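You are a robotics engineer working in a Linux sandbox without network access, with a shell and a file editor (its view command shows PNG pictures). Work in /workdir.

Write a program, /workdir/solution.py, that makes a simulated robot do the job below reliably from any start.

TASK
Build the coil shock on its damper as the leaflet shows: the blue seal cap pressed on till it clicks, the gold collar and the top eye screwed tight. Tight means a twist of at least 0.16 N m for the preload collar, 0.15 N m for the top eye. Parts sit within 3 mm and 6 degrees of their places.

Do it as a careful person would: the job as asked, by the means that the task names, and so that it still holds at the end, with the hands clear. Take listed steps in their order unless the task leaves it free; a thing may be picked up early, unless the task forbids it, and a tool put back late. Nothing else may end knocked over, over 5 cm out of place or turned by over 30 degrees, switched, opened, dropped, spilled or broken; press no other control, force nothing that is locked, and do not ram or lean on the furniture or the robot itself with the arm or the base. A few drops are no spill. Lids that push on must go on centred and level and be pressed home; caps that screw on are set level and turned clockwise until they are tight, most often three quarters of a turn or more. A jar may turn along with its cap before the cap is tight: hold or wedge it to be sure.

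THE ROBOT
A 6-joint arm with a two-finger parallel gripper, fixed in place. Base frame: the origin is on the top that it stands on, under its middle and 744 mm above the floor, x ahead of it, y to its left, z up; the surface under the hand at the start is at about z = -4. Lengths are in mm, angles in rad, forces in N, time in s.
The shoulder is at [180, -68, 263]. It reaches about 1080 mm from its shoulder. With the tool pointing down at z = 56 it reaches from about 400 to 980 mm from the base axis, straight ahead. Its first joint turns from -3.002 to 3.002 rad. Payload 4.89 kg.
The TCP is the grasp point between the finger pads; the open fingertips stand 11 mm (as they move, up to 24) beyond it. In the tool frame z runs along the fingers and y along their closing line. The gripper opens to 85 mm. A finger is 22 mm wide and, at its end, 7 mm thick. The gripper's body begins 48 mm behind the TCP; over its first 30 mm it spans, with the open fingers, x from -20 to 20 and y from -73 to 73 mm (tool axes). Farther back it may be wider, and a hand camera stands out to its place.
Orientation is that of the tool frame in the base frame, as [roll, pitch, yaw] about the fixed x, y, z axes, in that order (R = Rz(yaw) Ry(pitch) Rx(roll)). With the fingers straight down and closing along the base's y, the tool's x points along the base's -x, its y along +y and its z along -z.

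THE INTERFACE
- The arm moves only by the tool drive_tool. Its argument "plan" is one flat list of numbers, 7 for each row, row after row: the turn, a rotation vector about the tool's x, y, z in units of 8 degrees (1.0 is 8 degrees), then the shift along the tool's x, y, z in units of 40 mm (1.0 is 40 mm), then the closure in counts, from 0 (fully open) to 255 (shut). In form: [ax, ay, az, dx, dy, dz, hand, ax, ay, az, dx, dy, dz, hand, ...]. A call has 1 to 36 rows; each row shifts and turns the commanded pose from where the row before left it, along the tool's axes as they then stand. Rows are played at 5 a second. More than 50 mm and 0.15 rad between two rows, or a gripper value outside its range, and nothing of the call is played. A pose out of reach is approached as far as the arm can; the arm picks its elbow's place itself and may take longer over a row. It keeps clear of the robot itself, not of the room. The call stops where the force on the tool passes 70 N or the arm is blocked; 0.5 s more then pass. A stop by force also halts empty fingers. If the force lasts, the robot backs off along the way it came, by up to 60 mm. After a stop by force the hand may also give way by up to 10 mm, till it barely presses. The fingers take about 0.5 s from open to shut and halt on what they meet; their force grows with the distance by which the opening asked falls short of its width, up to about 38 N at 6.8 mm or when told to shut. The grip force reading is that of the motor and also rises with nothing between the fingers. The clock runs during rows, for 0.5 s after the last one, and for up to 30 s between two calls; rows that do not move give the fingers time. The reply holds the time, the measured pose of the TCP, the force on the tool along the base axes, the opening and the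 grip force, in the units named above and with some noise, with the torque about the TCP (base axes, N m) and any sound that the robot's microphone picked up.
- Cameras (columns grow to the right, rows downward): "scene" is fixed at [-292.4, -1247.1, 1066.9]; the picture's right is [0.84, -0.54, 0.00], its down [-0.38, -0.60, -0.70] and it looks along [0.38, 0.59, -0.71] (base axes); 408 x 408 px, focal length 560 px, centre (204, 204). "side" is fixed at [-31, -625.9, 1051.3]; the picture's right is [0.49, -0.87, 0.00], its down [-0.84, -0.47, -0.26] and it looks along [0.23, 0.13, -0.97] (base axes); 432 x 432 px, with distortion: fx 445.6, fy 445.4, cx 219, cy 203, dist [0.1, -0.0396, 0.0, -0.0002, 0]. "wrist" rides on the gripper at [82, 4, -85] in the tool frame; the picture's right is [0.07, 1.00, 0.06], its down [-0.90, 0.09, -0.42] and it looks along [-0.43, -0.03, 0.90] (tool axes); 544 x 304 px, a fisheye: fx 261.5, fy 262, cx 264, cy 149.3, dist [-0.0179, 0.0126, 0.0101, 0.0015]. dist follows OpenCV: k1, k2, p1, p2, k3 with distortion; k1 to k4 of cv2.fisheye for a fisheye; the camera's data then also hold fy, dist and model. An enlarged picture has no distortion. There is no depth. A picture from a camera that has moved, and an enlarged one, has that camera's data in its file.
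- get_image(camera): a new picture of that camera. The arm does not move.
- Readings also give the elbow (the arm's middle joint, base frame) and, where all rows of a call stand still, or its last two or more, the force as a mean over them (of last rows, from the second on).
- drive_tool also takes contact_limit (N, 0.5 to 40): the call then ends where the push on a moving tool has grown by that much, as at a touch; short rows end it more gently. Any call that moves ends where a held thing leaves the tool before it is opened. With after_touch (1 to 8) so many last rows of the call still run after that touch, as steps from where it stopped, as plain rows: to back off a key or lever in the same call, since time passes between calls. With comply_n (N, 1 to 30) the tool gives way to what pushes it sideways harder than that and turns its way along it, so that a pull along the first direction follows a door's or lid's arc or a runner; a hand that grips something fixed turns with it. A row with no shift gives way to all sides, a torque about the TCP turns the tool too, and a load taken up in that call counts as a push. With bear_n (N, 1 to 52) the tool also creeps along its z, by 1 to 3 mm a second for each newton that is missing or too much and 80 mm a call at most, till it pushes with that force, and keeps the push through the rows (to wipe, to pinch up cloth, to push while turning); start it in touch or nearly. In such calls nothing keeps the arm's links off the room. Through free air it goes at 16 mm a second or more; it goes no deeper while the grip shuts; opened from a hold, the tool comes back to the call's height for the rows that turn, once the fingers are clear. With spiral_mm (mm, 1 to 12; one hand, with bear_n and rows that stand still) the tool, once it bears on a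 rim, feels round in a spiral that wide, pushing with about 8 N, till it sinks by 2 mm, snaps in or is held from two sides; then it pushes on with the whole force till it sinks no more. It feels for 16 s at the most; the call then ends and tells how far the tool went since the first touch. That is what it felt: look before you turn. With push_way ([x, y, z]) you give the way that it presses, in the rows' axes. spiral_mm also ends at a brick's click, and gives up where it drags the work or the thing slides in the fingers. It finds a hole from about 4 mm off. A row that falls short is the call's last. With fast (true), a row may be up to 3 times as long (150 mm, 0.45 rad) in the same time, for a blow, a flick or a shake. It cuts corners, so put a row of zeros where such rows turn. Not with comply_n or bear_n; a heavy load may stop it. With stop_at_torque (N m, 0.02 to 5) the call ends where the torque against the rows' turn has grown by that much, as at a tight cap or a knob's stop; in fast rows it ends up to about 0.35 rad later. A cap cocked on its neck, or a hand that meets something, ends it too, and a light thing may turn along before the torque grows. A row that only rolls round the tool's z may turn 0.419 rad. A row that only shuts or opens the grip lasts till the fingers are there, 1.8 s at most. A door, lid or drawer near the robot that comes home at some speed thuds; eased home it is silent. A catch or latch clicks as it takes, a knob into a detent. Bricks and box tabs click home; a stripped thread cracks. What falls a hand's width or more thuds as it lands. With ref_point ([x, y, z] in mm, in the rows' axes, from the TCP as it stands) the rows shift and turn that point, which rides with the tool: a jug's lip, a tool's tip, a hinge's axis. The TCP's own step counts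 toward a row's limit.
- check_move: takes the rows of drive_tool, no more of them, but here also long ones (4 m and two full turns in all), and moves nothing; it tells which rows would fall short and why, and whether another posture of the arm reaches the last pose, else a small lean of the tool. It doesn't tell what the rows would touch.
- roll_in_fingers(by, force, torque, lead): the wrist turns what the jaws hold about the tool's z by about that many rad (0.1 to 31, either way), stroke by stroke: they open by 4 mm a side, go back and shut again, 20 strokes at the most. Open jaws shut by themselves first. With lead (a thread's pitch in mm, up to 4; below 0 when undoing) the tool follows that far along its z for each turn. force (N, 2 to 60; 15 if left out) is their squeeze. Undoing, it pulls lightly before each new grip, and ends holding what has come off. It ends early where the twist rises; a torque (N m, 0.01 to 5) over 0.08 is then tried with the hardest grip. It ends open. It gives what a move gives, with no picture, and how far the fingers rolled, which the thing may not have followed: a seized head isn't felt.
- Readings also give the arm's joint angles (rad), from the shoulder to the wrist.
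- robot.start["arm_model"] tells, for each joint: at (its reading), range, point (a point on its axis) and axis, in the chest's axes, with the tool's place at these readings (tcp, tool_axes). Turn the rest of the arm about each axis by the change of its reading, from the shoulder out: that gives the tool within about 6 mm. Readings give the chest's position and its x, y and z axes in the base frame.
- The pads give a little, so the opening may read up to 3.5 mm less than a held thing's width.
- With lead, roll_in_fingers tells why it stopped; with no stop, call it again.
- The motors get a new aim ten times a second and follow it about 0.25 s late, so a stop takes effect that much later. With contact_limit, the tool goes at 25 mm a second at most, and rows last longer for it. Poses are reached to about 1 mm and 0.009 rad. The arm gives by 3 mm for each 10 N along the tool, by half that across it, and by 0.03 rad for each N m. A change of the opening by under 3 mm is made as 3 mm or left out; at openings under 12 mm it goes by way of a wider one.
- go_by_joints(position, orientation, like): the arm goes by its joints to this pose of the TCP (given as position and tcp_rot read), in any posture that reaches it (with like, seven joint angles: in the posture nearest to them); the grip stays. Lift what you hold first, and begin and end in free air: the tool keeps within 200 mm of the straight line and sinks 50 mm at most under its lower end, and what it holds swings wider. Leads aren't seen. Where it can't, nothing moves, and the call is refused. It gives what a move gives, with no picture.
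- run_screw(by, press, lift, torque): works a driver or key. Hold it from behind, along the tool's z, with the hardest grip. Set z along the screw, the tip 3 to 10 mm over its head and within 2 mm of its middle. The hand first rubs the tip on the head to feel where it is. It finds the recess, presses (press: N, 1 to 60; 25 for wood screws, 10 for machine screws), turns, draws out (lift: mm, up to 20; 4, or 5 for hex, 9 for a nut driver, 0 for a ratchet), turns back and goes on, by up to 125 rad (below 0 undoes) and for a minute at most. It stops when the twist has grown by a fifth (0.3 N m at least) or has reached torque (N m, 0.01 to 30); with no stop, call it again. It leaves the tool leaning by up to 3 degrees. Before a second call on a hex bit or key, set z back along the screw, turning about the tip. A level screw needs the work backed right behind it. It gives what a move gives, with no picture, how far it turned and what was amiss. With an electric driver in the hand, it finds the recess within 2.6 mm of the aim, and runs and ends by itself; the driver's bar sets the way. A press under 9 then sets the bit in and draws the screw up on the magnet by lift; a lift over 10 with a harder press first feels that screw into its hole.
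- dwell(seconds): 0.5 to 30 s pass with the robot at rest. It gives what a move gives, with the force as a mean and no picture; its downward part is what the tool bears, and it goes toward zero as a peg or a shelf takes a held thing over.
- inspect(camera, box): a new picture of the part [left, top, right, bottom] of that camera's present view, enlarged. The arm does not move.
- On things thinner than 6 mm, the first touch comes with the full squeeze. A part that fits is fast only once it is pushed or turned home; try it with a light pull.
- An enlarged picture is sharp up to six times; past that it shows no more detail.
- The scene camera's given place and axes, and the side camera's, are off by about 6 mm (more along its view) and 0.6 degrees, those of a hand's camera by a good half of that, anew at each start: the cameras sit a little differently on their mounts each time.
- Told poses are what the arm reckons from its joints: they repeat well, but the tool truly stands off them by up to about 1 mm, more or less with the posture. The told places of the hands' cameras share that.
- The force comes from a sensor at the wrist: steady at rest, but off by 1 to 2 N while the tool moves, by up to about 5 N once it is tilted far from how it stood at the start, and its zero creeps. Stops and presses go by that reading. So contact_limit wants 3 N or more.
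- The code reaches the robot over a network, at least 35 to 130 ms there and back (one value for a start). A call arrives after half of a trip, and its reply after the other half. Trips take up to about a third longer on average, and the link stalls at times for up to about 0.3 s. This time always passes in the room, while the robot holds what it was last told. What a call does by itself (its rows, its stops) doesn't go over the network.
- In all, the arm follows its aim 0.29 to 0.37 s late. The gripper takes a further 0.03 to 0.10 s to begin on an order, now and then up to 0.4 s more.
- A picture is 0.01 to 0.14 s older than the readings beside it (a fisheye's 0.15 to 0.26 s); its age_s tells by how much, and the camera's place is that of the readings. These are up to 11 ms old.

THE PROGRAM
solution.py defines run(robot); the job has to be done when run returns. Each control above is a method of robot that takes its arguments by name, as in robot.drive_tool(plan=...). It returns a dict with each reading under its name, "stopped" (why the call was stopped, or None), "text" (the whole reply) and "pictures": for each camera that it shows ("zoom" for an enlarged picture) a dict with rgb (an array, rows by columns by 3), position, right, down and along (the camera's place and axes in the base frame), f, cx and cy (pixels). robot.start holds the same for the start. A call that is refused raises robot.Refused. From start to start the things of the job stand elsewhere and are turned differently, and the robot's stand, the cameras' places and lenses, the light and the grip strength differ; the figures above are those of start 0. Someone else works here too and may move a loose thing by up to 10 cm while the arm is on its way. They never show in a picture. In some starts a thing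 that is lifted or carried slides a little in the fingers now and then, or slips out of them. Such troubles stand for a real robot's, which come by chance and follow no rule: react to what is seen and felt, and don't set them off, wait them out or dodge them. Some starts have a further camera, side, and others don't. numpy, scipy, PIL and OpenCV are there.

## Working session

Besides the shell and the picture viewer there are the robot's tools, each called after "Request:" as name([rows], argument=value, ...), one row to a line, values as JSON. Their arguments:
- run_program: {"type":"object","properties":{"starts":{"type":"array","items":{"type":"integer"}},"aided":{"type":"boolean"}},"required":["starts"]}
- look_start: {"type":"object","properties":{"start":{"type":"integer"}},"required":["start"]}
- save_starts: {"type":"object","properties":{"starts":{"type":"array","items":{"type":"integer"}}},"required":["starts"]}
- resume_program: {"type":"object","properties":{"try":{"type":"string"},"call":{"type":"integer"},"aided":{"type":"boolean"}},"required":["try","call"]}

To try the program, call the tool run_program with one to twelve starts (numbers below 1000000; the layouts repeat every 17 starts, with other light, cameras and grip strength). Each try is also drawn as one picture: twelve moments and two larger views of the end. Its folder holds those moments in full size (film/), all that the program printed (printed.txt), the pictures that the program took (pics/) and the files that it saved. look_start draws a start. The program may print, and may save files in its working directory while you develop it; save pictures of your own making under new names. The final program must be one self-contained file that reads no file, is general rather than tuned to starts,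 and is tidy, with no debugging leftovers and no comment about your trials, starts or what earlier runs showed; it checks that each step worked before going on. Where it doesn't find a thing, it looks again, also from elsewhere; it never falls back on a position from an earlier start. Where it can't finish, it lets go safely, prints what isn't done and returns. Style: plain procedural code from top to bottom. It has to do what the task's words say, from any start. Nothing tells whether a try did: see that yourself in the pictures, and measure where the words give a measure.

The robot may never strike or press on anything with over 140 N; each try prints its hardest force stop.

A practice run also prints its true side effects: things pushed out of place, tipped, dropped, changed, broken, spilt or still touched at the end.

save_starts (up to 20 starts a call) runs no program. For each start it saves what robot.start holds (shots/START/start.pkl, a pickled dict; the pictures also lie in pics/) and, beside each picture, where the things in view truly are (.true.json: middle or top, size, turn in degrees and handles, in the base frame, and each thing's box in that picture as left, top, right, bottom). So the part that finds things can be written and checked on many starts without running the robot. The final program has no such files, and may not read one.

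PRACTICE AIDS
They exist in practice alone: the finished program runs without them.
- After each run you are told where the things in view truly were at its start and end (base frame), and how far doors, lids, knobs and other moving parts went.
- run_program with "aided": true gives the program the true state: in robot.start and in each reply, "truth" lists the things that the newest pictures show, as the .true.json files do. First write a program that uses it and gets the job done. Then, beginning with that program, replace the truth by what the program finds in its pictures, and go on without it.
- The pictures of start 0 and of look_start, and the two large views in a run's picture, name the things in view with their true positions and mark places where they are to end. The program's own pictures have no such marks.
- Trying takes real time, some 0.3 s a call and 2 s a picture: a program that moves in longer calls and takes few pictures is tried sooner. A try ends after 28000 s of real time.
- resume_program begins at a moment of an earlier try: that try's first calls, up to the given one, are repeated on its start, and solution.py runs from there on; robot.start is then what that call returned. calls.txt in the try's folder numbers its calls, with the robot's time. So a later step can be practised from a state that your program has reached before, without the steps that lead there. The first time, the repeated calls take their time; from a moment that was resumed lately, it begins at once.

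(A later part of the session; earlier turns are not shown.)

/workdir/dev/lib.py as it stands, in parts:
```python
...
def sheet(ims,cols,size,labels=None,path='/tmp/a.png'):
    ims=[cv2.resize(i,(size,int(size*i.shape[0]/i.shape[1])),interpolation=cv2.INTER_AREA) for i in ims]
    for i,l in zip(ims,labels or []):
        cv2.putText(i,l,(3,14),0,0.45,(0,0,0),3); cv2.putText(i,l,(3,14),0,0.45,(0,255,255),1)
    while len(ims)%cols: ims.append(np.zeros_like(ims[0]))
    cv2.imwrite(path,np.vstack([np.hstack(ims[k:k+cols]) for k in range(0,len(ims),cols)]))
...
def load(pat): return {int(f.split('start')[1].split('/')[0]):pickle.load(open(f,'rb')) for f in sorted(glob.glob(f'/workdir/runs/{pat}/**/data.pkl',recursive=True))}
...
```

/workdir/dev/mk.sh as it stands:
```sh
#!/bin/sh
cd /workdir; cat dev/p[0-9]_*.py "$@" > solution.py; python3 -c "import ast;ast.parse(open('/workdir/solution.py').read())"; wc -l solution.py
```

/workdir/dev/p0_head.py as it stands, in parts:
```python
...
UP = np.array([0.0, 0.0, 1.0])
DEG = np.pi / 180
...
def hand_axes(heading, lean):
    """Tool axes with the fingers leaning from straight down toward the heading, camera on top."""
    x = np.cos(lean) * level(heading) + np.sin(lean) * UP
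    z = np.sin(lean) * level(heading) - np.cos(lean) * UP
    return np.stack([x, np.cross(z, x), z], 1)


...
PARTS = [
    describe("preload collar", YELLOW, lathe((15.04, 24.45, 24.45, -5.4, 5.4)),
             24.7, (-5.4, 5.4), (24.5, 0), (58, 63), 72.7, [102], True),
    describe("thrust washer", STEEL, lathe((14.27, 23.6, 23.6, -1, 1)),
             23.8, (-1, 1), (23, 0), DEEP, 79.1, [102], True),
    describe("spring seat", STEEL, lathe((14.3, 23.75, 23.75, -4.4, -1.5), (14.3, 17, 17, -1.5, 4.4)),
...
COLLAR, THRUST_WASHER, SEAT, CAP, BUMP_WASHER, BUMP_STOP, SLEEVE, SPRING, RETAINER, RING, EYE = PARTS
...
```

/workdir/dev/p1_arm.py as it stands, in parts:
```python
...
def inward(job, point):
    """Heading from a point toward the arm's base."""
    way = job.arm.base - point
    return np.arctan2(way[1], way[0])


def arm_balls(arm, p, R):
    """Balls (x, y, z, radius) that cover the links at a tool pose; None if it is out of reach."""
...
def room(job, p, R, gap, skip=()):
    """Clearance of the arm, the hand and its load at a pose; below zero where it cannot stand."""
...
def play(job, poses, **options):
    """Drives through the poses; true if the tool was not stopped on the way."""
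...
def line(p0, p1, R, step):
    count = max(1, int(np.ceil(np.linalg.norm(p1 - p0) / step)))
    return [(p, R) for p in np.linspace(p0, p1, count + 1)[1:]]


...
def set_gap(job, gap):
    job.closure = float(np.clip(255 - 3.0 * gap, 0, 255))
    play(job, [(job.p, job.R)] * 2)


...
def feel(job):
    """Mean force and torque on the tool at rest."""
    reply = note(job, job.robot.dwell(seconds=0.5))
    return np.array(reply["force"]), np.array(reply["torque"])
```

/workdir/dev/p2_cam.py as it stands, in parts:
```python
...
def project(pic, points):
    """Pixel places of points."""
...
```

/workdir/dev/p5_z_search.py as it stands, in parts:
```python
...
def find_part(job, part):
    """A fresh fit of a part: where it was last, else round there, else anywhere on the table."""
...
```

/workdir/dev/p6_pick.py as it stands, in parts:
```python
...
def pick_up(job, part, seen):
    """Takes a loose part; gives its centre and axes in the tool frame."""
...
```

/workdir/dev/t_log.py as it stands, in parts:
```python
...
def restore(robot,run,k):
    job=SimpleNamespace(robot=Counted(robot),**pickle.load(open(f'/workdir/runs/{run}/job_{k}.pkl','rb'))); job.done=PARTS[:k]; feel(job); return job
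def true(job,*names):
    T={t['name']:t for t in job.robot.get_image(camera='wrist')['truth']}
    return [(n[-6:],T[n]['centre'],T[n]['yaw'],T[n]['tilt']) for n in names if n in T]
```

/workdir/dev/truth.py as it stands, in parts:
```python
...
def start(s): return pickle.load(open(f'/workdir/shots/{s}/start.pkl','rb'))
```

```bash
cd /workdir && sed -n 97,193p runs/026_start41/log.txt | grep -v "fit \|twist_felt" | cut -c1-190; grep -n "forearm" runs/026_start41/calls.txt | head -3 | cut -c1-600; sed -n 1,12p runs/026_start41/log.txt | cut -c1-200
```

```text
   205 #245  === INSTALL 0 preload collar real 248 cpu 69
   211 #246  examine  preload collar [ 474.  -653.1    5.4] {
   213 #249   is preload collar <[ 474.4 -653.2    4.7] ax[0.0, -0.0, 1.0] score=0.81 merit=0.93 f030>
   213 #249   mark  preload collar [ 474.4 -653.2    4.7] .. -> None 
   213 #249  } examine -> <[ 474.4 -653.2    4.7] ax[0.0, -0.0, 1.0] score=0.81 merit=0.93 f030> TRUE [474.0, -653.0, 6.0] yaw 114.0 tilt 0
   213 #249  pick_up  preload collar <[ 474.4 -653.2    4.7] ax[0.0, -0.0, 1.0] score=0.81 merit=0.93 f030> {
   216 #251   hover  preload collar <[ 474.4 -653.2    4.7] ax[0.0, -0.0, 1.0] score=0.81 merit=0.93 f030> -> [.. 3.25 1.01] head -71 lean 58 gap 85.2
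   230 #263  } pick_up -> <[-7.9 -0.  15.8] ax[0.85, -0.0, -0.53]> head -70 lean 58 gap 52.1
   240 #266  carry_to_rod  preload collar <[-7.9 -0.  15.8] ax[0.85, -0.0, -0.53]> 75 -> None head 68 lean 58 gap 52.1
   240 #266  sight_held  preload collar <[-7.9 -0.  15.8] ax[0.85, -0.0, -0.53]> {
   240 #267  } sight_held -> <[-7.7  0.  15.9] ax[0.85, -0.0, -0.53] score=0.73 f032> head 68 lean 58 gap 52.1
   240 #268  sight_rod  -> True [ 327.2 -380.   -10.8]
   240 #268  lower_onto_rod  preload collar <[-7.7  0.  15.9] ax[0.85, -0.0, -0.53] score=0.73 f032> {
   252 #275   sink  [-12.5   0.   19. ] 106 4 5 -> True [ 1.6 -0.2] z 105.8
   262 #282   sink  [-12.5   0.   19. ] 98 0.60 -> True [0.6 0.1] z 97.6
   264 #283   sink  [-12.5   0.   19. ] 81.10 4 5 -> True [ 0.7 -0.2] z 81.1
   268 #285    !  stopped in row 13: the force on the tool changed by as much as was asked; the commanded po [ 335.9 -376.8   87.8] [1.5, -2.6, 0.4] 52.1
   268 #285   sink  [-12.5   0.   19. ] 73.10 0.60 -> False [-0.2  0. ] z 73.7
   268 #285  } lower_onto_rod -> True landed -1.4 F [1.5, -2.6, 0.4]
   281 #293  twist  preload collar 3.77 3.00 -> True head -140 lean 58 gap 51.5
   285 #296  sight_on_damper  preload collar {
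   291 #305  } sight_on_damper -> <[ 326.7 -379.8   71.9] ax[0.0, -0.0, 1.0] score=0.67 height=78.20 f035> TRUE [327.0, -380.0, 72.0] yaw 49.0 tilt 0
   291 #305  screw_tight  preload collar <[ 326.7 -379.8   71.9] ax[0.0, -0.0, 1.0] score=0.67 height=78.20 f035> {
   311 #315   reach_in  [-7.2  0.  14.4] 78.20 1.01 .. -> None head 74 lean 58 gap 65.1
   315 #317   !  stopped in row 9: the arm was blocked (forearm on something outside); the commanded pose i [ 327.  -367.1   99.5] [0.5, -3.1, -0.6] 65.1
   317 #319   !  stopped in row 2: the arm was blocked (forearm on something outside); the commanded pose i [ 325.5 -368.1   99.5] [0.9, -2.8, -1.0] 65.1
   317 #319  free_hand  preload collar the hand was stopped while lining up {
   321 #322  } free_hand -> None head 129 lean 58 gap 78.4
   322 #323  sight_on_damper  preload collar {
   330 #337  } sight_on_damper -> <[ 326.8 -380.3   71.9] ax[-0.0, 0.0, 1.0] score=0.69 height=78.24 f038> TRUE [327.0, -380.0, 72.0] yaw 49.0 tilt 0
   330 #337  screw_tight  preload collar <[ 326.8 -380.3   71.9] ax[-0.0, 0.0, 1.0] score=0.69 height=78.24 f038> {
   345 #347   reach_in  [-7.2  0.  14.4] 78.24 1.01 .. -> None head 74 lean 58 gap 65.1
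   370 #365   twist  preload collar 4.08 1.50 -> True head -105 lean 58 gap 50.5
   399 #381   twist  preload collar 4.08 1.50 -> True head -105 lean 58 gap 50.5
   426 #396   twist  preload collar 4.08 1.50 -> True head -106 lean 59 gap 50.8
   437 #399   !  stopped in row 35: the arm was blocked (forearm on something outside); the commanded pose  [ 337.8 -376.5   98.6] [1.0, -3.0, -1.3] 64.8
   459 #415   twist  preload collar 4.08 1.50 -> True head -106 lean 59 gap 52.1
   477 #424    !  stopped in row 7: the torque grew by the amount asked; the commanded pose is now the measu [ 338.5 -375.3   81.9] [2.9, -1.3, -0.1] 51.5
   477 #424   twist  preload collar 4.08 1.50 -> False head 56 lean 58 gap 51.5
   477 #424   wring  51.82 {
   522 #488   } wring -> False head 26 lean 58 gap 65.1
   548 #506   twist  preload collar 4.08 1.50 -> True head -106 lean 58 gap 52.1
   559 #509   !  stopped in row 35: the arm was blocked (forearm on something outside); the commanded pose  [ 330.3 -362.1   92.7] [0.9, -3.1, -1.0] 64.8
   567 #516    !  stopped in row 4: the torque grew by the amount asked; the commanded pose is now the measu [ 337.5 -370.8   79.5] [2.3, -1.2, -1.1] 50.5
   567 #516   twist  preload collar 4.08 1.50 -> False head 84 lean 58 gap 50.5
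   567 #516   wring  51.82 {
   574 #523   } wring -> True head 83 lean 58 gap 65.7
   577 #525  } screw_tight -> None head 76 lean 58 gap 78.4
   577 #525  sight_on_damper  preload collar {
   580 #528  } sight_on_damper -> <[ 330.3 -375.2   66.2] ax[-0.0, 0.0, 1.0] score=0.71 height=72.82 f053> TRUE [330.0, -375.0, 67.0] yaw -132.0 tilt 0
   580 #528  === INSTALL 1 thrust washer real 636 cpu 73
    11 #9     find_stand  [ 332.1 -384.    -4. ] -> [[ 328.1 -380.    -4. ] [pic pic pic]] 
    11 #9     find_leaflet  [pic pic pic] -> [[ 585.3 -274.7] [1.  0.2]] 
    14 #14      fit calibrate_camera <[ 3.1  4.5 -4.1] ax[-0.0, 0.01, 1.0] score=0.95 f001>
    14 #14     calibrate_camera  -> True 
    14 #15     fit measure_damper <[ 328.2 -383.2   -2.7] ax[0.0, 0.0, 1.0] score=0.72 f002>
    18 #18     fit measure_damper <[ 330.1 -379.9   -2.8] ax[0.0, 0.0, 1.0] score=0.75 f003>
    23 #21     fit measure_damper <[ 324.7 -383.1   -2.5] ax[0.0, 0.0, 1.0] score=0.70 f004>
    23 #21    measure_damper  [ 328.1 -380.    -4. ] -> <[ 326.5 -380.3  -10.8] ax[0.0, 0.0, 1.0] score=0.71> 
    23 #21   find_damper  -> None [ 326.5 -380.3  -10.8] scale 1.0576 h 195.7 {'name': 'shock damper', 'centre': [327.0, -380.0, 87.0], 'size': [125.0, 94.0, 195.0], 'yaw': -125.0, 'tilt': 0, 'foot_to
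    45 #45   search  coil spring [pic pic pic] {
    45 #45    examine  coil spring [ 342.5 -118.3   31.9] {
    48 #48     is coil spring <[ 343.5 -118.    41.1] ax[0.0, 0.0, 1.0] score=0.86 merit=0.97 f005>
```

```bash
cd /workdir && sed -n 316,320p runs/026_start41/calls.txt | cut -c1-300; cat > dev/v10.py <<'E'
exec(open('/workdir/dev/lib.py').read())
job=SimpleNamespace(**pickle.load(open('/workdir/runs/026_start41/job_0.pkl','rb')))
print(job.arm, job.leaflet, job.places)
for h in (100,115,130):
    R=hand_axes(inward(job,job.damper)+h*DEG,58*DEG); p=np.array([327,-367.1,99.5])
    print(h,room(job,p,R,65,['stack','rod']))
print(arm_balls(job.arm,p,R).round())
E
python3 dev/v10.py; ls runs/026_start41/film; sed -n 138,166p runs/026_start36/log.txt | cut -c1-200
```

```text
316 311.1 s check_move
317 314.8 s drive_tool
318 314.8 s inspect
319 316.9 s drive_tool
320 318.2 s drive_tool
namespace(base=array([ 60.1,   0. , 262.9]), side=np.float64(134.05329), elbow_side=np.float64(6.957329999999987), upper=np.float64(425.0031593347188), fore=np.float64(392.00776722889924), wrist=np.float64(100.04912999999998), tool=np.float64(242.0702100000001)) (array([ 585.25, -274.66]), array([0.97, 0.24])) {'coil spring': array([ 343.5 , -117.96,   41.11]), 'dust sleeve': array([ 334.5 , -529.93,   31.61]), 'seal cap': array([ 343.77, -639.75,    4.49]), 'spring retainer': array([ 519.39, -600.13,   12.55]), 'bump washer': array([ 375.23, -667.58,   12.96]), 'spring seat': array([ 474.27, -118.13,    4.62]), 'thrust washer': array([ 449.18, -212.05,   11.78]), 'rebound ring': array([ 396.43, -212.05,    5.26]), 'top eye': array([ 417.96, -583.63,    9.08]), 'bump stop': array([ 319.76, -228.11,    7.84]), 'preload collar': array([ 473.95, -653.11,    5.41])}
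100 73.76535250489829
115 51.61618931216019
130 24.679339057054293
[[ 269. -235.  549.   48.]
 [ 265. -230.  506.   48.]
 [ 262. -226.  463.   48.]
 [ 258. -221.  420.   48.]
 [ 254. -217.  376.   48.]
 [ 250. -213.  333.   48.]
 [ 247. -208.  290.   48.]
 [ 243. -204.  247.   48.]
 [ 239. -199.  204.   48.]
 [ 235. -195.  161.   48.]
 [ 220. -208.  161.   52.]
 [ 257. -176.  161.   52.]
 [ 295. -144.  161.   52.]
 [ 332. -112.  161.   52.]
 [ 332. -112.  161.   52.]
 [ 356. -141.  194.   52.]
 [ 380. -169.  228.   52.]
 [ 383. -157.  236.   46.]
 [ 375. -188.  215.   46.]
 [ 366. -220.  194.   46.]
 [ 358. -252.  174.   46.]]
00_0s.png
01_42s.png
02_103s.png
03_161s.png
04_225s.png
05_353s.png
06_486s.png
07_739s.png
08_869s.png
09_1015s.png
10_1264s.png
11_1471s.png
   406 #250  === INSTALL 1 thrust washer real 418 cpu 49
   408 #251  examine  thrust washer [ 481.4 -184.2   25.6] {
   410 #254   is thrust washer <[ 482.7 -185.3   25.9] ax[0.0, 0.0, 1.0] score=0.74 merit=0.88 f040>
   410 #254   mark  thrust washer [ 482.7 -185.3   25.9] .. -> None 
   410 #254  } examine -> <[ 482.7 -185.3   25.9] ax[0.0, 0.0, 1.0] score=0.74 merit=0.88 f040> TRUE [483.0, -185.0, 24.0] yaw 103.0 tilt 0
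   410 #254  pick_up  thrust washer <[ 482.7 -185.3   25.9] ax[0.0, 0.0, 1.0] score=0.74 merit=0.88 f040> {
   412 #256   hover  thrust washer <[ 482.7 -185.3   25.9] ax[0.0, 0.0, 1.0] score=0.74 merit=0.88 f040> -> [.. 3.04 0.94] head -27 lean 54 gap 85.1
   412 #257   fit pick_up <[ 482.5 -185.2   25.2] ax[0.0, 0.0, 1.0] score=0.71 f041>
   432 #273  } pick_up -> <[-8.1 -0.  18.7] ax[0.81, -0.0, -0.59]> head -27 lean 54 gap 46.0
   436 #275  carry_to_rod  thrust washer <[-8.1 -0.  18.7] ax[0.81, -0.0, -0.59]> 0 -> None head 0 lean 54 gap 46.0
   436 #275  sight_held  thrust washer <[-8.1 -0.  18.7] ax[0.81, -0.0, -0.59]> {
   436 #276   fit sight_held <[-11.   -0.1  20.9] ax[0.81, -0.0, -0.59] score=0.50 f042>
   436 #276   fit sight_held <[-8.6  0.1 17.8] ax[0.93, 0.02, -0.38] score=0.68 f043>
   436 #276  } sight_held -> <[-8.9  0.1 18.1] ax[0.93, 0.02, -0.38] score=0.68 f043> head 0 lean 54 gap 46.0
   436 #277   fit sight_rod <[ 411.7 -389.3    2.6] ax[0.0, 0.0, 1.0] score=0.79 f044>
   436 #277  sight_rod  -> True [ 411.7 -389.3    2.6]
   436 #277  lower_onto_rod  thrust washer <[-8.9  0.1 18.1] ax[0.93, 0.02, -0.38] score=0.68 f043> {
   447 #283   sink  [-9.8  0.1 18.5] 106 4 5 -> True [-0.6  0.9] z 106.3
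   451 #286    !  stopped in row 5: the force on the tool changed by as much as was asked; the commanded pos [ 420.5 -399.4  120.8] [-0.9, -3.9, 3.3] 45.1
   451 #286   sink  [-9.8  0.1 18.5] 98 0.60 -> False [-0.   0.2] z 103.3
   473 #287   bear_down  4 2 -> None {'spiral_mm': 2} [ 419.8 -398.7   96.4] [1.7, -2.8, 7.0] {'the tool went since the first touch': [-1.0, 0.7, -0.2]}
   473 #287   sink  [-9.8  0.1 18.5] 98 0.60 -> True [-1.   0.7] z 78.7
   474 #288    !  stopped in row 3: the force on the tool changed by as much as was asked; the commanded pos [ 419.8 -398.8   96.5] [-0.7, -4.2, 4.7] 45.1
   474 #288   sink  [-9.8  0.1 18.5] 76.10 0.60 -> False [-1.   0.6] z 78.8
   474 #288  } lower_onto_rod -> True landed 0.7 F [-0.7, -4.2, 4.7]
   478 #291  sight_on_damper  thrust washer {
   479 #294   fit fit_on_damper <[ 412.2 -389.6   80.5] ax[0.01, -0.0, 1.0] score=0.76 f045>
   479 #294  } sight_on_damper -> <[ 412.2 -389.6   80.5] ax[0.01, -0.0, 1.0] score=0.76 height=78.67 f045> TRUE [412.0, -389.0, 79.0] yaw 99.0 tilt 0
   479 #294  === INSTALL 2 spring seat real 509 cpu 50
```

View /workdir/runs/026_start41/film.png

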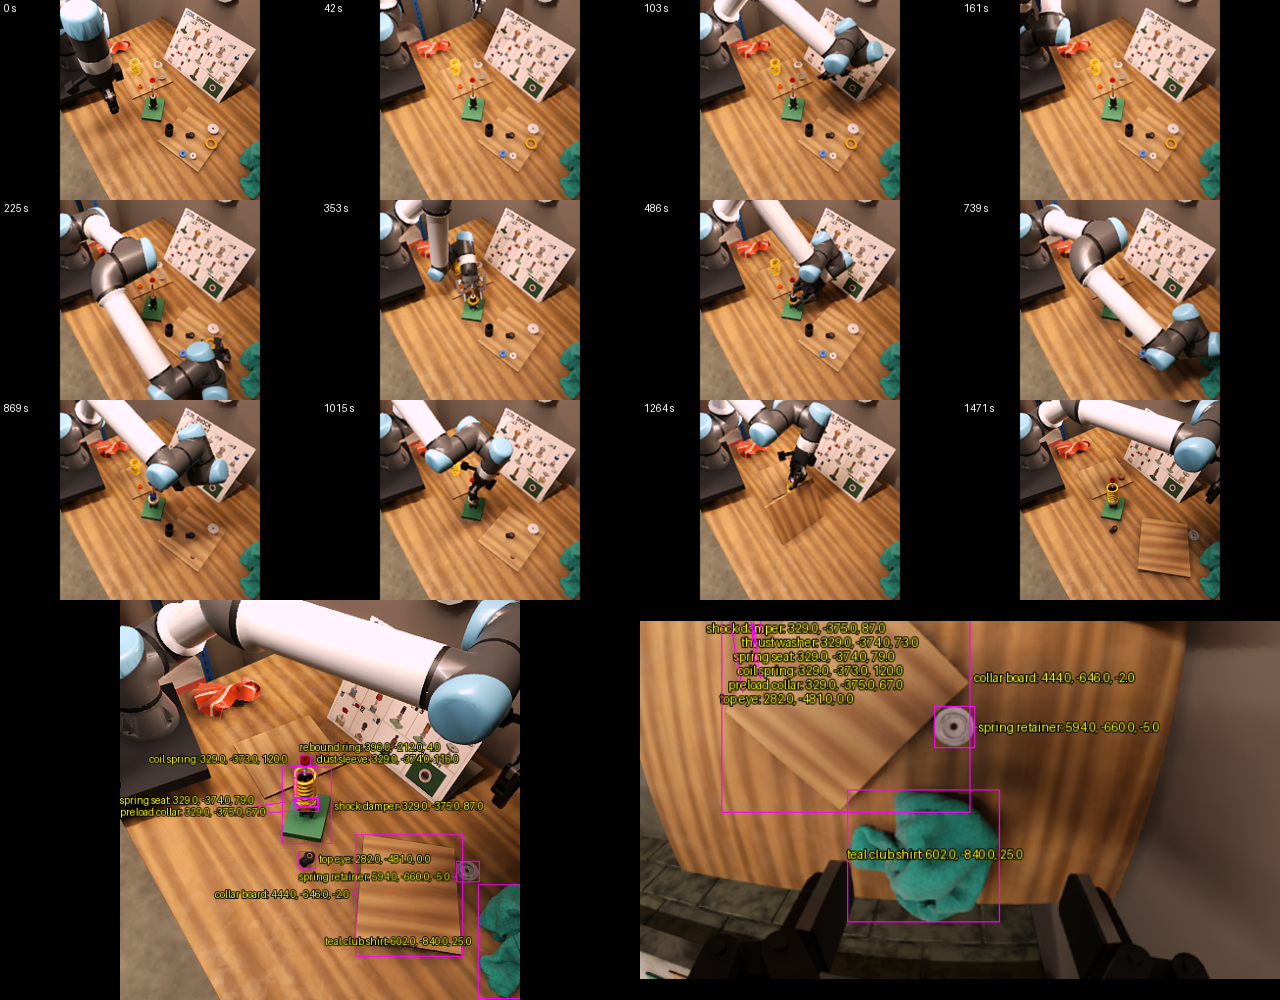

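```bash
cd /workdir && cat > dev/v10.py <<'E'
exec(open('/workdir/dev/lib.py').read())
import sys
x0,x1,y0,y1,z1=map(float,sys.argv[1:6])
C=np.array([[x,y,z] for z in (0,z1) for x,y in ((x0,y0),(x1,y0),(x1,y1),(x0,y1))])
E=[(i,(i+1)%4) for i in range(4)]+[(4+i,4+(i+1)%4) for i in range(4)]+[(i,i+4) for i in range(4)]
P=np.vstack([np.linspace(C[a],C[b],12) for a,b in E])
ims=[];lab=[]
for s in range(34):
    st=pickle.load(open(f'/workdir/shots/{s}/start.pkl','rb'))
    for n,pic in st['pictures'].items():
        if n=='wrist': continue
        u,v=project(pic,np.array([100,-50,50.]))
        h,w=pic['rgb'].shape[:2]
        if 40<u<w-40 and 40<v<h-40:
            k=3; img=cv2.resize((255*(pic['rgb'][...,::-1]/255)**0.6).astype(np.uint8),None,fx=k,fy=k,interpolation=cv2.INTER_CUBIC)
            for a,b in project(pic,P): cv2.circle(img,(int(a*k+1),int(b*k+1)),1,(0,255,0),-1)
            img=cv2.copyMakeBorder(img,330,330,330,330,0); ims.append(img[int(v*k):int(v*k)+660,int(u*k):int(u*k)+660]); lab.append(f'{s} {n}')
print(lab)
sheet(ims[:8],4,400,lab)
E
python3 dev/v10.py -110 230 -170 170 100
```

```text
['0 scene', '1 side', '4 scene', '5 scene', '7 scene', '7 side', '8 scene', '9 scene', '9 side', '10 scene', '10 side', '11 scene', '11 side', '12 side', '13 scene', '13 side', '14 scene', '14 side', '15 scene', '15 side', '16 scene', '16 side', '17 scene', '18 side', '20 side', '21 scene', '22 scene', '22 side', '23 scene', '24 scene', '24 side', '25 scene', '26 scene', '27 scene', '27 side', '28 scene', '28 side', '29 scene', '29 side', '30 scene', '31 scene', '31 side', '32 side', '33 scene', '33 side']
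```

View /tmp/a.png

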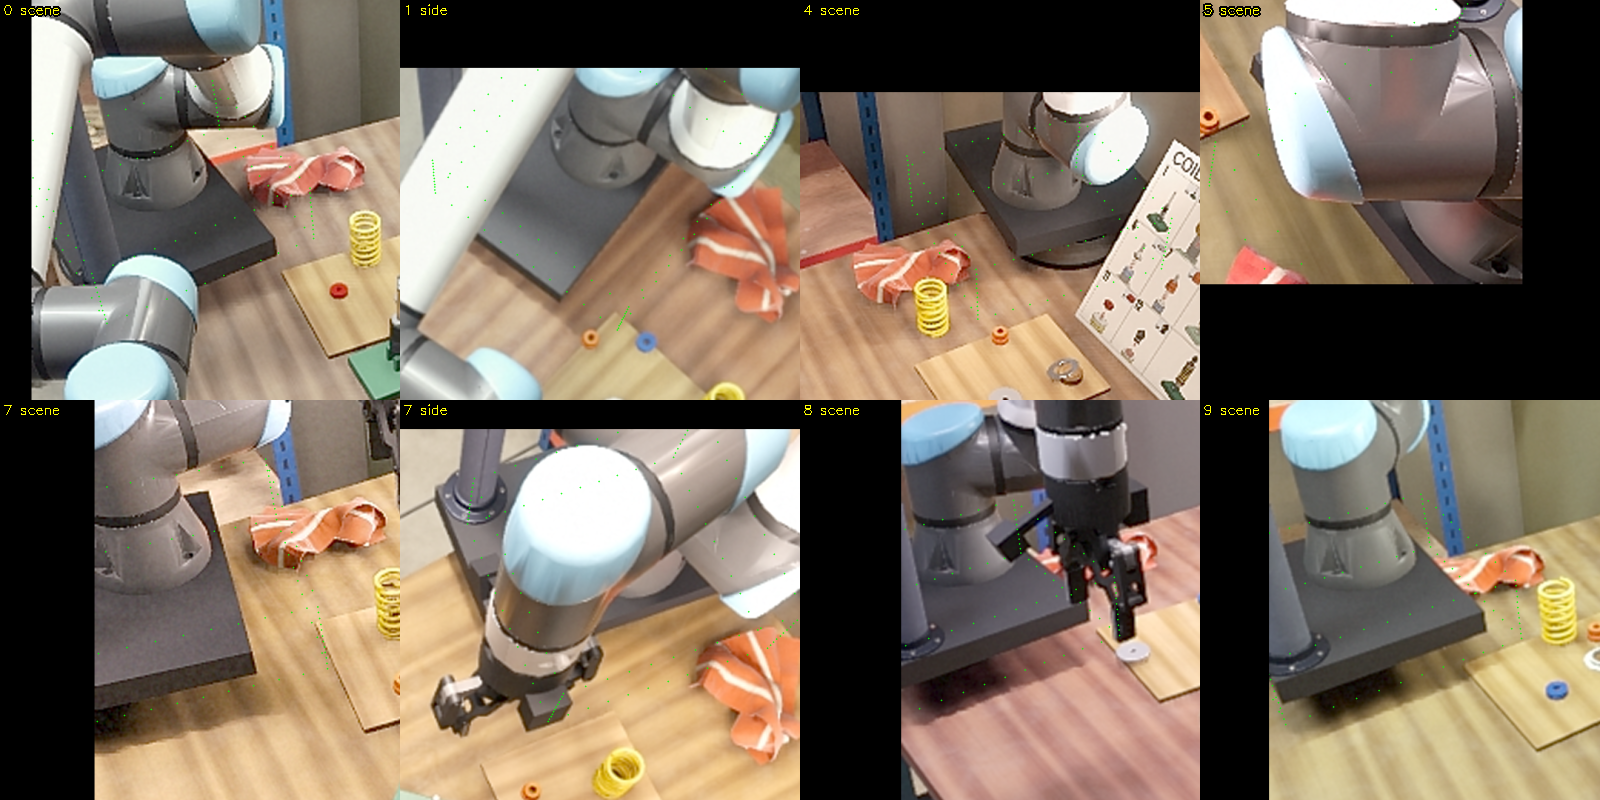

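```bash
cd /workdir && cat > dev/v10.py <<'E'
exec(open('/workdir/dev/lib.py').read())
from scipy.optimize import least_squares
for s,n,pts in ((7,'scene',[(256,257),(208,92)]),(0,'scene',[(276,237),(85,265)]),(4,'scene',[(216,235),(145,132)]),(7,'side',[(72,97),(32,84)]),(9,'scene',[(284,215),(77,283),(90,248)]),(1,'side',[(160,297)])):
    pic=pickle.load(open(f'/workdir/shots/{s}/start.pkl','rb'))['pictures'][n]
    c=project(pic,np.array([100,-50,50.]))
    print(s,n,pic['position'],[least_squares(lambda q:project(pic,np.r_[q,100])-(c+(np.array(p)-200)*0.55),[0,0]).x.round().tolist() for p in pts])
import json
for s in range(17):
    T={}
    for f in glob.glob(f'shots/{s}/**/*.true.json',recursive=True)+glob.glob(f'shots/{s+17}/**/*.true.json',recursive=True):
        d=json.load(open(f)); d=d if isinstance(d,list) else d.get('things',d)
        for t in d: T[t['name']]=t
    P=[(np.hypot(max(abs(T[p.name]['centre'][0])-140,0),max(abs(T[p.name]['centre'][1])-200,0)).round(),p.name,T[p.name]['centre']) for p in PARTS if p.name in T]
    st=pickle.load(open(f'/workdir/shots/{s}/start.pkl','rb'))
    print(s,T['shock damper']['centre'][:2],min(P),st['position'])
E
python3 dev/v10.py
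```

```text
7 scene [ 136.3 -978.   762.7] [[148.0, -234.0], [143.0, 110.0]]
0 scene [ -292.4 -1247.1  1066.9] [[137.0, -242.0], [-112.0, -151.0]]
4 scene [ 552.2 1059.3  845.4] [[141.0, 117.0], [141.0, -216.0]]
7 side [ 519.7 -496.3 1002.7] [[-83.0, -182.0], [-120.0, -228.0]]
9 scene [ -180.6 -1077.8   685.7] [[155.0, -228.0], [-108.0, -223.0], [-76.0, -160.0]]
1 side [ 333.1 -641.1 1366.3] [[150.0, -216.0]]
0 [215.0, -451.0] (np.float64(109.0), 'rebound ring', [219.0, -275.0, 9.0]) [-210.7, -747.0, 232.9]
1 [250.0, -472.0] (np.float64(72.0), 'bump stop', [211.0, -213.0, 10.0]) [232.9, -599.9, 303.7]
2 [414.0, -389.0] (np.float64(172.0), 'seal cap', [312.0, -188.0, 15.0]) [589.6, -193.0, 257.0]
3 [171.0, 501.0] (np.float64(130.0), 'coil spring', [267.0, 229.0, 45.0]) [-114.1, 626.3, 301.4]
4 [291.0, 554.0] (np.float64(87.0), 'bump stop', [221.0, 232.0, 11.0]) [617.6, 216.9, 317.1]
5 [227.0, -552.0] (np.float64(60.0), 'bump stop', [198.0, -216.0, 12.0]) [-220.2, -744.3, 231.7]
6 [344.0, -452.0] (np.float64(117.0), 'bump stop', [257.0, -188.0, 11.0]) [484.5, -222.9, 274.2]
7 [327.0, -380.0] (np.float64(181.0), 'bump stop', [319.0, -227.0, 9.0]) [305.5, -309.9, 349.7]
8 [253.0, -465.0] (np.float64(73.0), 'spring retainer', [197.0, -246.0, 12.0]) [-7.7, -574.4, 310.3]
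9 [232.0, -490.0] (np.float64(125.0), 'coil spring', [265.0, -202.0, 51.0]) [546.3, -265.0, 361.0]
10 [285.0, -289.0] (np.float64(93.0), 'bump stop', [233.0, -192.0, 17.0]) [608.2, -125.1, 333.7]
11 [395.0, -360.0] (np.float64(198.0), 'coil spring', [338.0, -196.0, 47.0]) [517.8, -259.9, 342.6]
12 [295.0, -469.0] (np.float64(99.0), 'bump stop', [212.0, -268.0, 14.0]) [413.4, -194.5, 357.7]
13 [465.0, -312.0] (np.float64(160.0), 'coil spring', [300.0, -146.0, 46.0]) [83.8, -490.7, 310.9]
14 [136.0, -519.0] (np.float64(102.0), 'coil spring', [238.0, -227.0, 41.0]) [53.2, -605.4, 264.6]
15 [346.0, -319.0] (np.float64(206.0), 'spring retainer', [346.0, -75.0, 6.0]) [602.2, -45.0, 357.3]
16 [193.0, -404.0] (np.float64(163.0), 'coil spring', [303.0, -168.0, 50.0]) [436.0, -177.8, 288.5]
```

```bash
cd /workdir && cat > dev/t_a.py <<'E'
def run(robot):
    job=restore(robot,'026_start36',1); part=THRUST_WASHER; job.missed=[]
    global shift
    _shift=shift
    def shift(job,by,step=20,**k):
        if job.load and step==4:
            def rep(i):
                F,M=feel(job); print(job.p,F,job.gap,true(job,part.name,'spring board','bump stop') if i else '',file=open('out.txt','a'))
            rep(1); p0=job.p
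            for i in range(4):
                _shift(job,3*UP); rep(i%2)
            play(job,line(job.p,p0+0.5*UP,job.R,2)); rep(1)
            return True
        if job.load: return True
        r=_shift(job,by,step,**k); print('free',job.p,feel(job)[0],file=open('out.txt','a')); return r
    for n in range(6):
        set_gap(job,85)
        seen=find_part(job,part)
        held=pick_up(job,part,seen); job.load=[]; job.posts['pegs']=[]; set_gap(job,62); _shift(job,50*UP)
E
dev/mk.sh dev/t_log.py dev/t_a.py
```

```text
1529 solution.py
```

Request:
resume_program(try="026_start36", call=250, aided=true)

```text
start 36: the program ran to its end; ended at 626 s after 223 calls; force stops 0; side effects: none; picture: runs/030_start36/film.png
truly, at the start (base frame, mm): shock damper middle [414.0, -389.0, 93.0], turned -99.0 degrees; thrust washer middle [483.0, -185.0, 24.0], turned 103.0 degrees; spring seat middle [396.0, -255.0, 14.0], turned 141.0 degrees; bump washer middle [385.0, -650.0, 24.0], turned 67.0 degrees; bump stop middle [495.0, -232.0, 19.0], turned -177.0 degrees; dust sleeve middle [555.0, -557.0, 40.0], turned 161.0 degrees; coil spring middle [477.0, -73.0, 50.0], turned 132.0 degrees; spring retainer middle [432.0, -594.0, 14.0], turned -31.0 degrees; rebound ring middle [414.0, -702.0, 14.0], turned 93.0 degrees; preload collar middle [546.0, -660.0, 24.0], turned 17.0 degrees; seal cap middle [312.0, -188.0, 15.0], turned -66.0 degrees; top eye middle [388.0, -544.0, 19.0], turned -122.0 degrees; spring board middle [393.0, -154.0, 13.0], turned -75.0 degrees; shock leaflet middle [717.0, -272.0, 133.0], turned -77.0 degrees; wiping cloth middle [310.0, 127.0, 20.0], its own corners [[332.0, 162.0, 1.0], [394.0, 102.0, 1.0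], [257.0, 48.0, 1.0], [234.0, 233.0, 1.0]], 29% lying open; collar board middle [472.0, -602.0, 13.0], turned -94.0 degrees
truly, at the end (base frame, mm): shock damper middle [412.0, -389.0, 93.0], turned -102.0 degrees; thrust washer middle [481.0, -186.0, 25.0], turned 93.0 degrees; spring seat middle [395.0, -255.0, 14.0], turned 141.0 degrees; bump washer middle [385.0, -650.0, 24.0], turned 67.0 degrees; bump stop middle [494.0, -232.0, 19.0], turned -177.0 degrees; dust sleeve middle [458.0, -539.0, 26.0], turned 85.0 degrees; coil spring middle [477.0, -74.0, 50.0], turned 132.0 degrees; spring retainer middle [432.0, -594.0, 14.0], turned -31.0 degrees; rebound ring middle [414.0, -702.0, 14.0], turned 93.0 degrees; preload collar middle [412.0, -389.0, 73.0], turned 105.0 degrees; seal cap middle [311.0, -188.0, 15.0], turned -67.0 degrees; top eye middle [388.0, -544.0, 19.0], turned -122.0 degrees; spring board middle [392.0, -155.0, 13.0], turned -75.0 degrees; shock leaflet middle [717.0, -272.0, 133.0], turned -77.0 degrees; wiping cloth middle [310.0, 127.0, 20.0], its own corners [[332.0, 162.0, 1.0], [394.0, 102.0, 1.0], [257.0, 48.0, 1.0], [234.0, 233.0, 1.0]], 29% lying open; collar board middle [472.0, -601.0, 13.0], turned -94.0 degrees
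```

```bash
cd /workdir && cat runs/030_start36/out.txt | sed "s/\.0,/,/g;s/\.0\]/]/g;s/'//g"
```

```text
free [ 489.1 -192.9   49.8] [-0.3 -4.1  2.4]
free [ 489.2 -193.1   43.2] [-0.5 -3.7  2. ]
[ 489.3 -193.3   43.3] [-0.1 -4.9  1.9] 46.9 [(washer, [483, -185, 24], 103, 0), ( board, [393, -154, 13], -75, 0), (p stop, [495, -232, 19], -177, 0)]
[ 489.1 -192.9   45.6] [-0.2 -3.6 -1.8] 46.4 
[ 489.1 -192.5   48.9] [-0.5 -4.  -1.7] 46.4 [(washer, [482, -184, 29], 102, 2), ( board, [393, -154, 16], -75, 2), (p stop, [495, -231, 25], -177, 2)]
[ 488.8 -192.5   51. ] [ 0.  -3.6 -1.2] 46.4 
[ 488.5 -193.2   54.4] [-0.4 -2.8 -2.2] 46.4 [(washer, [482, -185, 35], 102, 4), ( board, [392, -154, 19], -75, 3), (p stop, [494, -232, 31], -177, 3)]
[ 489.4 -193.4   45.5] [-0.8 -3.6  6.6] 46.4 [(washer, [482, -185, 26], 101, 6), ( board, [393, -154, 13], -75, 0), (p stop, [495, -232, 19], -177, 0)]
free [ 488.8 -194.8   51.2] [-1.1 -4.1  3.1]
free [ 488.7 -194.7   43.5] [-0.5 -4.3  2.9]
[ 488.9 -195.1   44. ] [ 0.6 -5.   4.1] 46.9 [(washer, [482, -185, 25], 99, 5), ( board, [393, -154, 13], -75, 0), (p stop, [495, -232, 19], -177, 0)]
[ 488.9 -195.2   47.2] [-0.4 -3.5  2. ] 46.9 
[ 488.9 -195.1   50. ] [-0.3 -4.7  1.8] 46.9 [(washer, [482, -185, 31], 99, 5), ( board, [393, -154, 13], -75, 0), (p stop, [495, -232, 19], -177, 0)]
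[ 488.8 -195.    52.7] [-0.6 -4.   0.9] 46.9 
[ 489.1 -194.9   55.9] [-0.2 -3.5  2.5] 46.9 [(washer, [482, -185, 37], 99, 5), ( board, [393, -154, 13], -75, 0), (p stop, [495, -232, 19], -177, 0)]
[ 489.2 -195.3   44. ] [ 0.  -4.3  4.6] 46.9 [(washer, [483, -185, 25], 99, 5), ( board, [393, -154, 13], -75, 0), (p stop, [495, -232, 19], -177, 0)]
free [ 488.1 -194.8   49.4] [-0.2 -3.8  2.2]
free [ 488.  -194.5   43.6] [ 0.2 -3.8  2.7]
[ 488.2 -194.6   43.9] [ 0.7 -4.4  3.2] 46.9 [(washer, [482, -185, 25], 98, 5), ( board, [393, -154, 13], -75, 0), (p stop, [495, -232, 19], -177, 0)]
[ 488.4 -194.5   46.8] [-0.5 -3.7  1.9] 46.9 
[ 488.1 -194.5   49.7] [ 0.4 -4.4  1.1] 46.9 [(washer, [482, -185, 31], 98, 5), ( board, [393, -154, 13], -75, 0), (p stop, [495, -232, 19], -177, 0)]
[ 488.1 -194.4   52.7] [-0.4 -3.7  2.3] 46.9 
[ 488.2 -194.3   55.9] [ 0.  -4.5  2. ] 46.9 [(washer, [482, -185, 37], 98, 5), ( board, [393, -154, 13], -75, 0), (p stop, [495, -232, 19], -177, 0)]
[ 488.4 -194.5   44.9] [-0.3 -4.3  3.2] 46.9 [(washer, [482, -185, 26], 98, 5), ( board, [393, -154, 13], -75, 0), (p stop, [495, -232, 19], -177, 0)]
free [ 486.6 -193.2   48. ] [ 0.1 -3.6  3.3]
free [ 488.1 -193.3   41.6] [-0.2 -4.1  3.3]
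[ 488.  -193.3   41.7] [-0.2 -3.9  3.5] 47.3 [(washer, [483, -185, 26], 97, 6), ( board, [393, -154, 13], -75, 0), (p stop, [495, -232, 19], -177, 0)]
[ 487.9 -193.    44.8] [-0.1 -4.   2.4] 47.3 
[ 487.8 -193.8   47.8] [ 0.1 -4.7  2.6] 47.3 [(washer, [483, -186, 31], 97, 6), ( board, [393, -154, 13], -75, 0), (p stop, [495, -232, 19], -177, 0)]
[ 487.9 -193.8   50.8] [-0.2 -4.9  2.6] 47.3 
[ 487.6 -194.1   53.9] [-0.8 -4.3  2.4] 47.3 [(washer, [483, -186, 38], 97, 6), ( board, [393, -154, 13], -75, 0), (p stop, [495, -232, 19], -177, 0)]
[ 487.9 -192.8   42.8] [-0.3 -4.4  3.1] 47.3 [(washer, [483, -185, 27], 97, 6), ( board, [393, -154, 13], -75, 0), (p stop, [495, -232, 19], -177, 0)]
free [ 488.  -193.4   49.9] [-0.8 -4.8  3.8]
free [ 488.1 -194.8   44.6] [-0.1 -4.   2.9]
[ 488.3 -194.6   44. ] [-0.6 -4.6  3.3] 45.1 [(washer, [482, -186, 25], 95, 5), ( board, [392, -155, 13], -75, 0), (p stop, [494, -232, 19], -177, 0)]
[ 488.3 -194.7   47. ] [ 0.2 -4.5  2.2] 45.1 
[ 488.2 -194.6   49.9] [-0.4 -4.8  2.4] 45.1 [(washer, [482, -186, 31], 95, 5), ( board, [392, -155, 13], -75, 0), (p stop, [494, -232, 19], -177, 0)]
[ 488.3 -194.7   52.7] [-0.9 -3.7  2.5] 45.1 
[ 488.2 -194.7   56.1] [ 0.4 -4.7  2.6] 45.1 [(washer, [481, -186, 37], 95, 5), ( board, [392, -155, 13], -75, 0), (p stop, [494, -232, 19], -177, 0)]
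[ 488.1 -194.8   44.8] [-0.5 -3.8  2.7] 45.1 [(washer, [482, -186, 26], 95, 5), ( board, [392, -155, 13], -75, 0), (p stop, [494, -232, 19], -177, 0)]
free [ 486.4 -194.5   49.1] [-0.2 -4.6  3.9]
free [ 486.4 -195.    43.7] [-0.3 -4.4  3.8]
[ 486.6 -195.3   44. ] [ 0.1 -5.2  4.2] 46.9 [(washer, [481, -186, 25], 94, 5), ( board, [392, -155, 13], -75, 0), (p stop, [494, -232, 19], -177, 0)]
[ 486.7 -195.4   46. ] [-0.1 -4.2  2.5] 46.9 
[ 486.7 -195.1   49.2] [-0.4 -4.2  2.4] 46.9 [(washer, [481, -186, 31], 94, 5), ( board, [392, -155, 13], -75, 0), (p stop, [494, -232, 19], -177, 0)]
[ 486.5 -194.9   52.5] [-0.2 -4.6  2.8] 46.9 
[ 486.6 -195.    55.2] [-0.4 -4.7  2.4] 46.9 [(washer, [481, -186, 37], 94, 5), ( board, [392, -155, 13], -75, 0), (p stop, [494, -232, 19], -177, 0)]
[ 486.5 -195.    45.3] [-0.5 -4.5  3.1] 46.9 [(washer, [481, -186, 26], 94, 4), ( board, [392, -155, 13], -75, 0), (p stop, [494, -232, 19], -177, 0)]
```

```bash
cd /workdir && for r in 35 36 41; do grep "} sight_held\|} pick_up\|landed" runs/026_start$r/log.txt | sed 's/head.*//;s/ F .*//;s/.*} //;s/sight_held ->//;s/lower_onto_rod ->//;s/  */ /g' | tr '\n' ' ' | sed 's/pick_up ->/\n/g'; done | cut -c1-170; echo; sed -n 245,275p runs/026_start41/log.txt | grep -v " is \|mark" | cut -c1-190
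```

```text
 <[-8.5 -0. 17. ] ax[0.85, -0.0, -0.53]>   <[-8.7 -0.1 16.9] ax[0.85, -0.0, -0.53] score=0.73 f031>   True landed -2.0 
 <[-8.4 0. 18.5] ax[0.81, -0.0, -0.58]>   <[-8.3 -0. 18.6] ax[0.81, -0.0, -0.58] score=0.68 f052>   True landed 2.6 
 <[-11.1 -0. 21.7] ax[0.81, -0.0, -0.59]>   <[-11.2 0.2 21.6] ax[0.81, -0.0, -0.59] score=0.85 f058>   True landed 0.2 
 <[-8.4 0. 20.2] ax[0.81, -0.0, -0.59]>   <[-8.6 -0.1 20. ] ax[0.81, -0.0, -0.59] score=0.80 f064>   True landed 1.8 
 <[-9.1 -0. 19.8] ax[0.81, 0.0, -0.58]>   <[-10.4 -0.1 18.6] ax[0.81, 0.0, -0.58] score=0.70 f071>   True landed 2.1 
 <[-5.4 -0. 16.7] ax[0.81, -0.0, -0.59]>   <[-5.3 0.1 16.8] ax[0.81, -0.0, -0.59] score=0.60 f077>   True landed 1.1 
 <[-5.6 0. 29.6] ax[0.37, -0.0, -0.93]>   <[-6. -0. 29.3] ax[0.37, -0.0, -0.93] score=0.80 f083>   True landed -0.3 
 <[-7.8 0. 32.7] ax[0.38, -0.0, -0.93]>   <[-7.6 0.1 32.9] ax[0.38, -0.0, -0.93] score=0.80 f089>   True landed -0.2 
 <[-4.2 -0. 20.8] ax[0.38, -0.0, -0.93]>   <[-4.3 0. 20.7] ax[0.38, -0.0, -0.93] score=0.76 f095>   True landed 3.9 
 <[-5.7 -0. 21.9] ax[0.38, 0.0, -0.93]>   <[-5.8 0. 21.8] ax[0.38, 0.0, -0.93] score=0.64 f101>   True landed 4.3 
 <[ 5.5 -0. 20.2] ax[0.87, 0.01, -0.5]>   <[ 4.8 0. 19.7] ax[0.87, 0.01, -0.5] score=0.77 f109>   True landed -0.4 
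 <[-7.4 -0. 15.9] ax[0.85, 0.0, -0.53]>   <[-7.5 -0.1 15.8] ax[0.85, 0.0, -0.53] score=0.68 f023>   True landed -1.1 
 <[-8.1 -0. 18.7] ax[0.81, -0.0, -0.59]>   <[-8.9 0.1 18.1] ax[0.93, 0.02, -0.38] score=0.68 f043>   True landed 0.7 
 <[-10.7 -0. 21.9] ax[0.81, 0.0, -0.59]>   <[-10.8 -0.1 21.8] ax[0.81, 0.0, -0.59] score=0.77 f049>   True landed -0.1 
 <[-8.5 0. 19.6] ax[0.81, -0.0, -0.59]>   <[-8.8 0. 19.3] ax[0.81, -0.0, -0.59] score=0.83 f056>   True landed 0.1 
 <[-8.5 -0. 20.4] ax[0.81, 0.0, -0.59]>   <[-8. 0.1 20.7] ax[0.81, 0.0, -0.59] score=0.84 f063>   True landed 2.2 
 <[ 2.2 -0. 18.7] ax[0.84, 0.0, -0.55]>   <[ 1.5 0.1 18.2] ax[0.84, 0.0, -0.55] score=0.71 f070>   True landed 0.9 
 <[-11.3 -0. 24.8] ax[0.84, -0.0, -0.55]>   <[-11.1 0. 24.9] ax[0.84, -0.0, -0.55] score=0.84 f077>   True landed -0.1 
 <[-6.9 0. 32.5] ax[0.37, -0.0, -0.93]>   <[-7.7 0.2 32. ] ax[0.37, -0.0, -0.93] score=0.76 f083>   True landed -0.7 
 <[-4.4 -0. 20. ] ax[0.37, -0.0, -0.93]>   <[-4. 0. 20.3] ax[0.37, -0.0, -0.93] score=0.72 f088>   True landed 2.5 
 <[-5.2 -0. 22.3] ax[0.37, 0.01, -0.93]>   <[-5.2 -0. 22.3] ax[0.37, 0.01, -0.93] score=0.60 f094>   True landed -1.2 
 <[ 5.7 0. 20.7] ax[0.87, -0.0, -0.5]>   <[ 5.1 0. 20.3] ax[0.87, -0.0, -0.5] score=0.73 f100>   False landed 6.2  <[ 5.1 0.1 20.3] ax[0.86, -0.11, -0.5] score=0.68 f104>
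 <[-7.9 -0. 15.8] ax[0.85, -0.0, -0.53]>   <[-7.7 0. 15.9] ax[0.85, -0.0, -0.53] score=0.73 f032>   True landed -1.4 
 <[-8.9 -0. 17.8] ax[0.81, -0.0, -0.59]>   <[-8.4 0. 18.2] ax[0.81, -0.0, -0.59] score=0.68 f056>   True landed 1.9 
 <[-10.4 0. 21.6] ax[0.81, -0.0, -0.59]>   <[-11.5 -0.1 20.6] ax[0.81, -0.0, -0.59] score=0.83 f062>   True landed 2.3 
 <[-8.3 0. 20.5] ax[0.73, 0.0, -0.68]>   <[-8. 0.1 20.8] ax[0.73, 0.0, -0.68] score=0.82 f072>   False landed 3.6 
 <[-8.9 -0. 20.7] ax[0.81, 0.0, -0.59]>   <[-8.8 -0. 20.7] ax[0.81, 0.0, -0.59] score=0.74 f079>   True landed 1.9 
 <[-5.6 0. 16.8] ax[0.81, -0.0, -0.59]>   <[-5.2 0. 17.2] ax[0.81, -0.0, -0.59] score=0.64 f085>   True landed 0.8 
 <[-6.1 0. 30.5] ax[0.37, -0.0, -0.93]>   <[-5.9 0.1 30.6] ax[0.37, -0.0, -0.93] score=0.79 f091>   True landed 0.7 
 <[-8.8 -0. 33.2] ax[0.38, 0.0, -0.93]>   <[-8.9 0.3 33.1] ax[0.38, 0.0, -0.93] score=0.81 f097>   True landed -1.1 
 <[-4. 0. 21.2] ax[0.38, -0.0, -0.93]>  
 <[-4.1 0. 21.2] ax[0.37, -0.0, -0.93]>   <[-8.4 0.4 17.3] ax[-0.16, -0.03, -0.99] score=0.44 f107>   False landed 17.3  <[-7.8 -0.2 17.9] ax[0.36, -0.11, -0.92] score=0.

   671 #599  === INSTALL 3 seal cap real 727 cpu 76
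   672 #600  examine  seal cap [ 343.8 -639.7    4.5] {
   676 #603  } examine -> <[ 343.5 -639.3    4.2] ax[-0.0, -0.0, 1.0] score=0.87 merit=1.00 f066> TRUE [343.0, -640.0, 5.0] yaw -11.0 tilt 0
   676 #603  pick_up  seal cap <[ 343.5 -639.3    4.2] ax[-0.0, -0.0, 1.0] score=0.87 merit=1.00 f066> {
   684 #605   hover  seal cap <[ 343.5 -639.3    4.2] ax[-0.0, -0.0, 1.0] score=0.87 merit=1.00 f066> -> [.. -0.79 0.82] head 21 lean 47 gap 85.2
   684 #606   fit pick_up <[ 343.7 -639.9    4.4] ax[-0.0, -0.0, 1.0] score=0.82 f067>
   706 #624  free_hand  seal cap the part left the fingers {
   707 #625  } free_hand -> None head 21 lean 47 gap 19.2
   708 #626  examine  seal cap [ 349.8 -646.7    4.2] {
   715 #629  } examine -> <[ 342.5 -639.8    4.5] ax[-0.0, -0.0, 1.0] score=0.87 merit=1.01 f068> TRUE [342.0, -640.0, 5.0] yaw -8.0 tilt 0
   715 #629  pick_up  seal cap <[ 342.5 -639.8    4.5] ax[-0.0, -0.0, 1.0] score=0.87 merit=1.01 f068> {
   726 #631   hover  seal cap <[ 342.5 -639.8    4.5] ax[-0.0, -0.0, 1.0] score=0.87 merit=1.01 f068> -> [.. 4.05 0.82] head 27 lean 47 gap 85.2
   726 #632   fit pick_up <[ 342.8 -639.9    4.7] ax[-0.0, -0.0, 1.0] score=0.82 f071>
   745 #647  } pick_up -> <[-8.3  0.  20.5] ax[0.73, 0.0, -0.68]> head 27 lean 47 gap 27.9
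   747 #649  carry_to_rod  seal cap <[-8.3  0.  20.5] ax[0.73, 0.0, -0.68]> 0 -> None head -0 lean 47 gap 27.9
   747 #649  sight_held  seal cap <[-8.3  0.  20.5] ax[0.73, 0.0, -0.68]> {
   747 #650   fit sight_held <[-7.6  0.1 20.4] ax[0.73, 0.0, -0.68] score=0.82 f072>
   747 #650   fit sight_held <[-8.1  0.1 20.5] ax[0.71, -0.03, -0.71] score=0.84 f073>
   747 #650  } sight_held -> <[-8.   0.1 20.8] ax[0.73, 0.0, -0.68] score=0.82 f072> head -0 lean 47 gap 27.9
   747 #651   fit sight_rod <[ 330.2 -375.7  -10.8] ax[0.0, 0.0, 1.0] score=0.75 f074>
   747 #651  sight_rod  -> True [ 330.2 -375.7  -10.8]
   747 #651  lower_onto_rod  seal cap <[-8.   0.1 20.8] ax[0.73, 0.0, -0.68] score=0.82 f072> {
   752 #653   sink  [-11.8   0.1  24.4] 161 4 5 -> True [-0.7  0.4] z 161.2
   756 #655   sink  [-11.8   0.1  24.4] 153 0.60 -> True [ 0.4 -0.2] z 153.5
   759 #656   sink  [-11.8   0.1  24.4] 109.35 4 5 -> True [-0.   0.3] z 109.2
   761 #658    !  stopped in row 3: the force on the tool changed by as much as was asked; the commanded pos [ 335.8 -383.5  128.9] [0.8, -0.4, 1.5] 27.6
```

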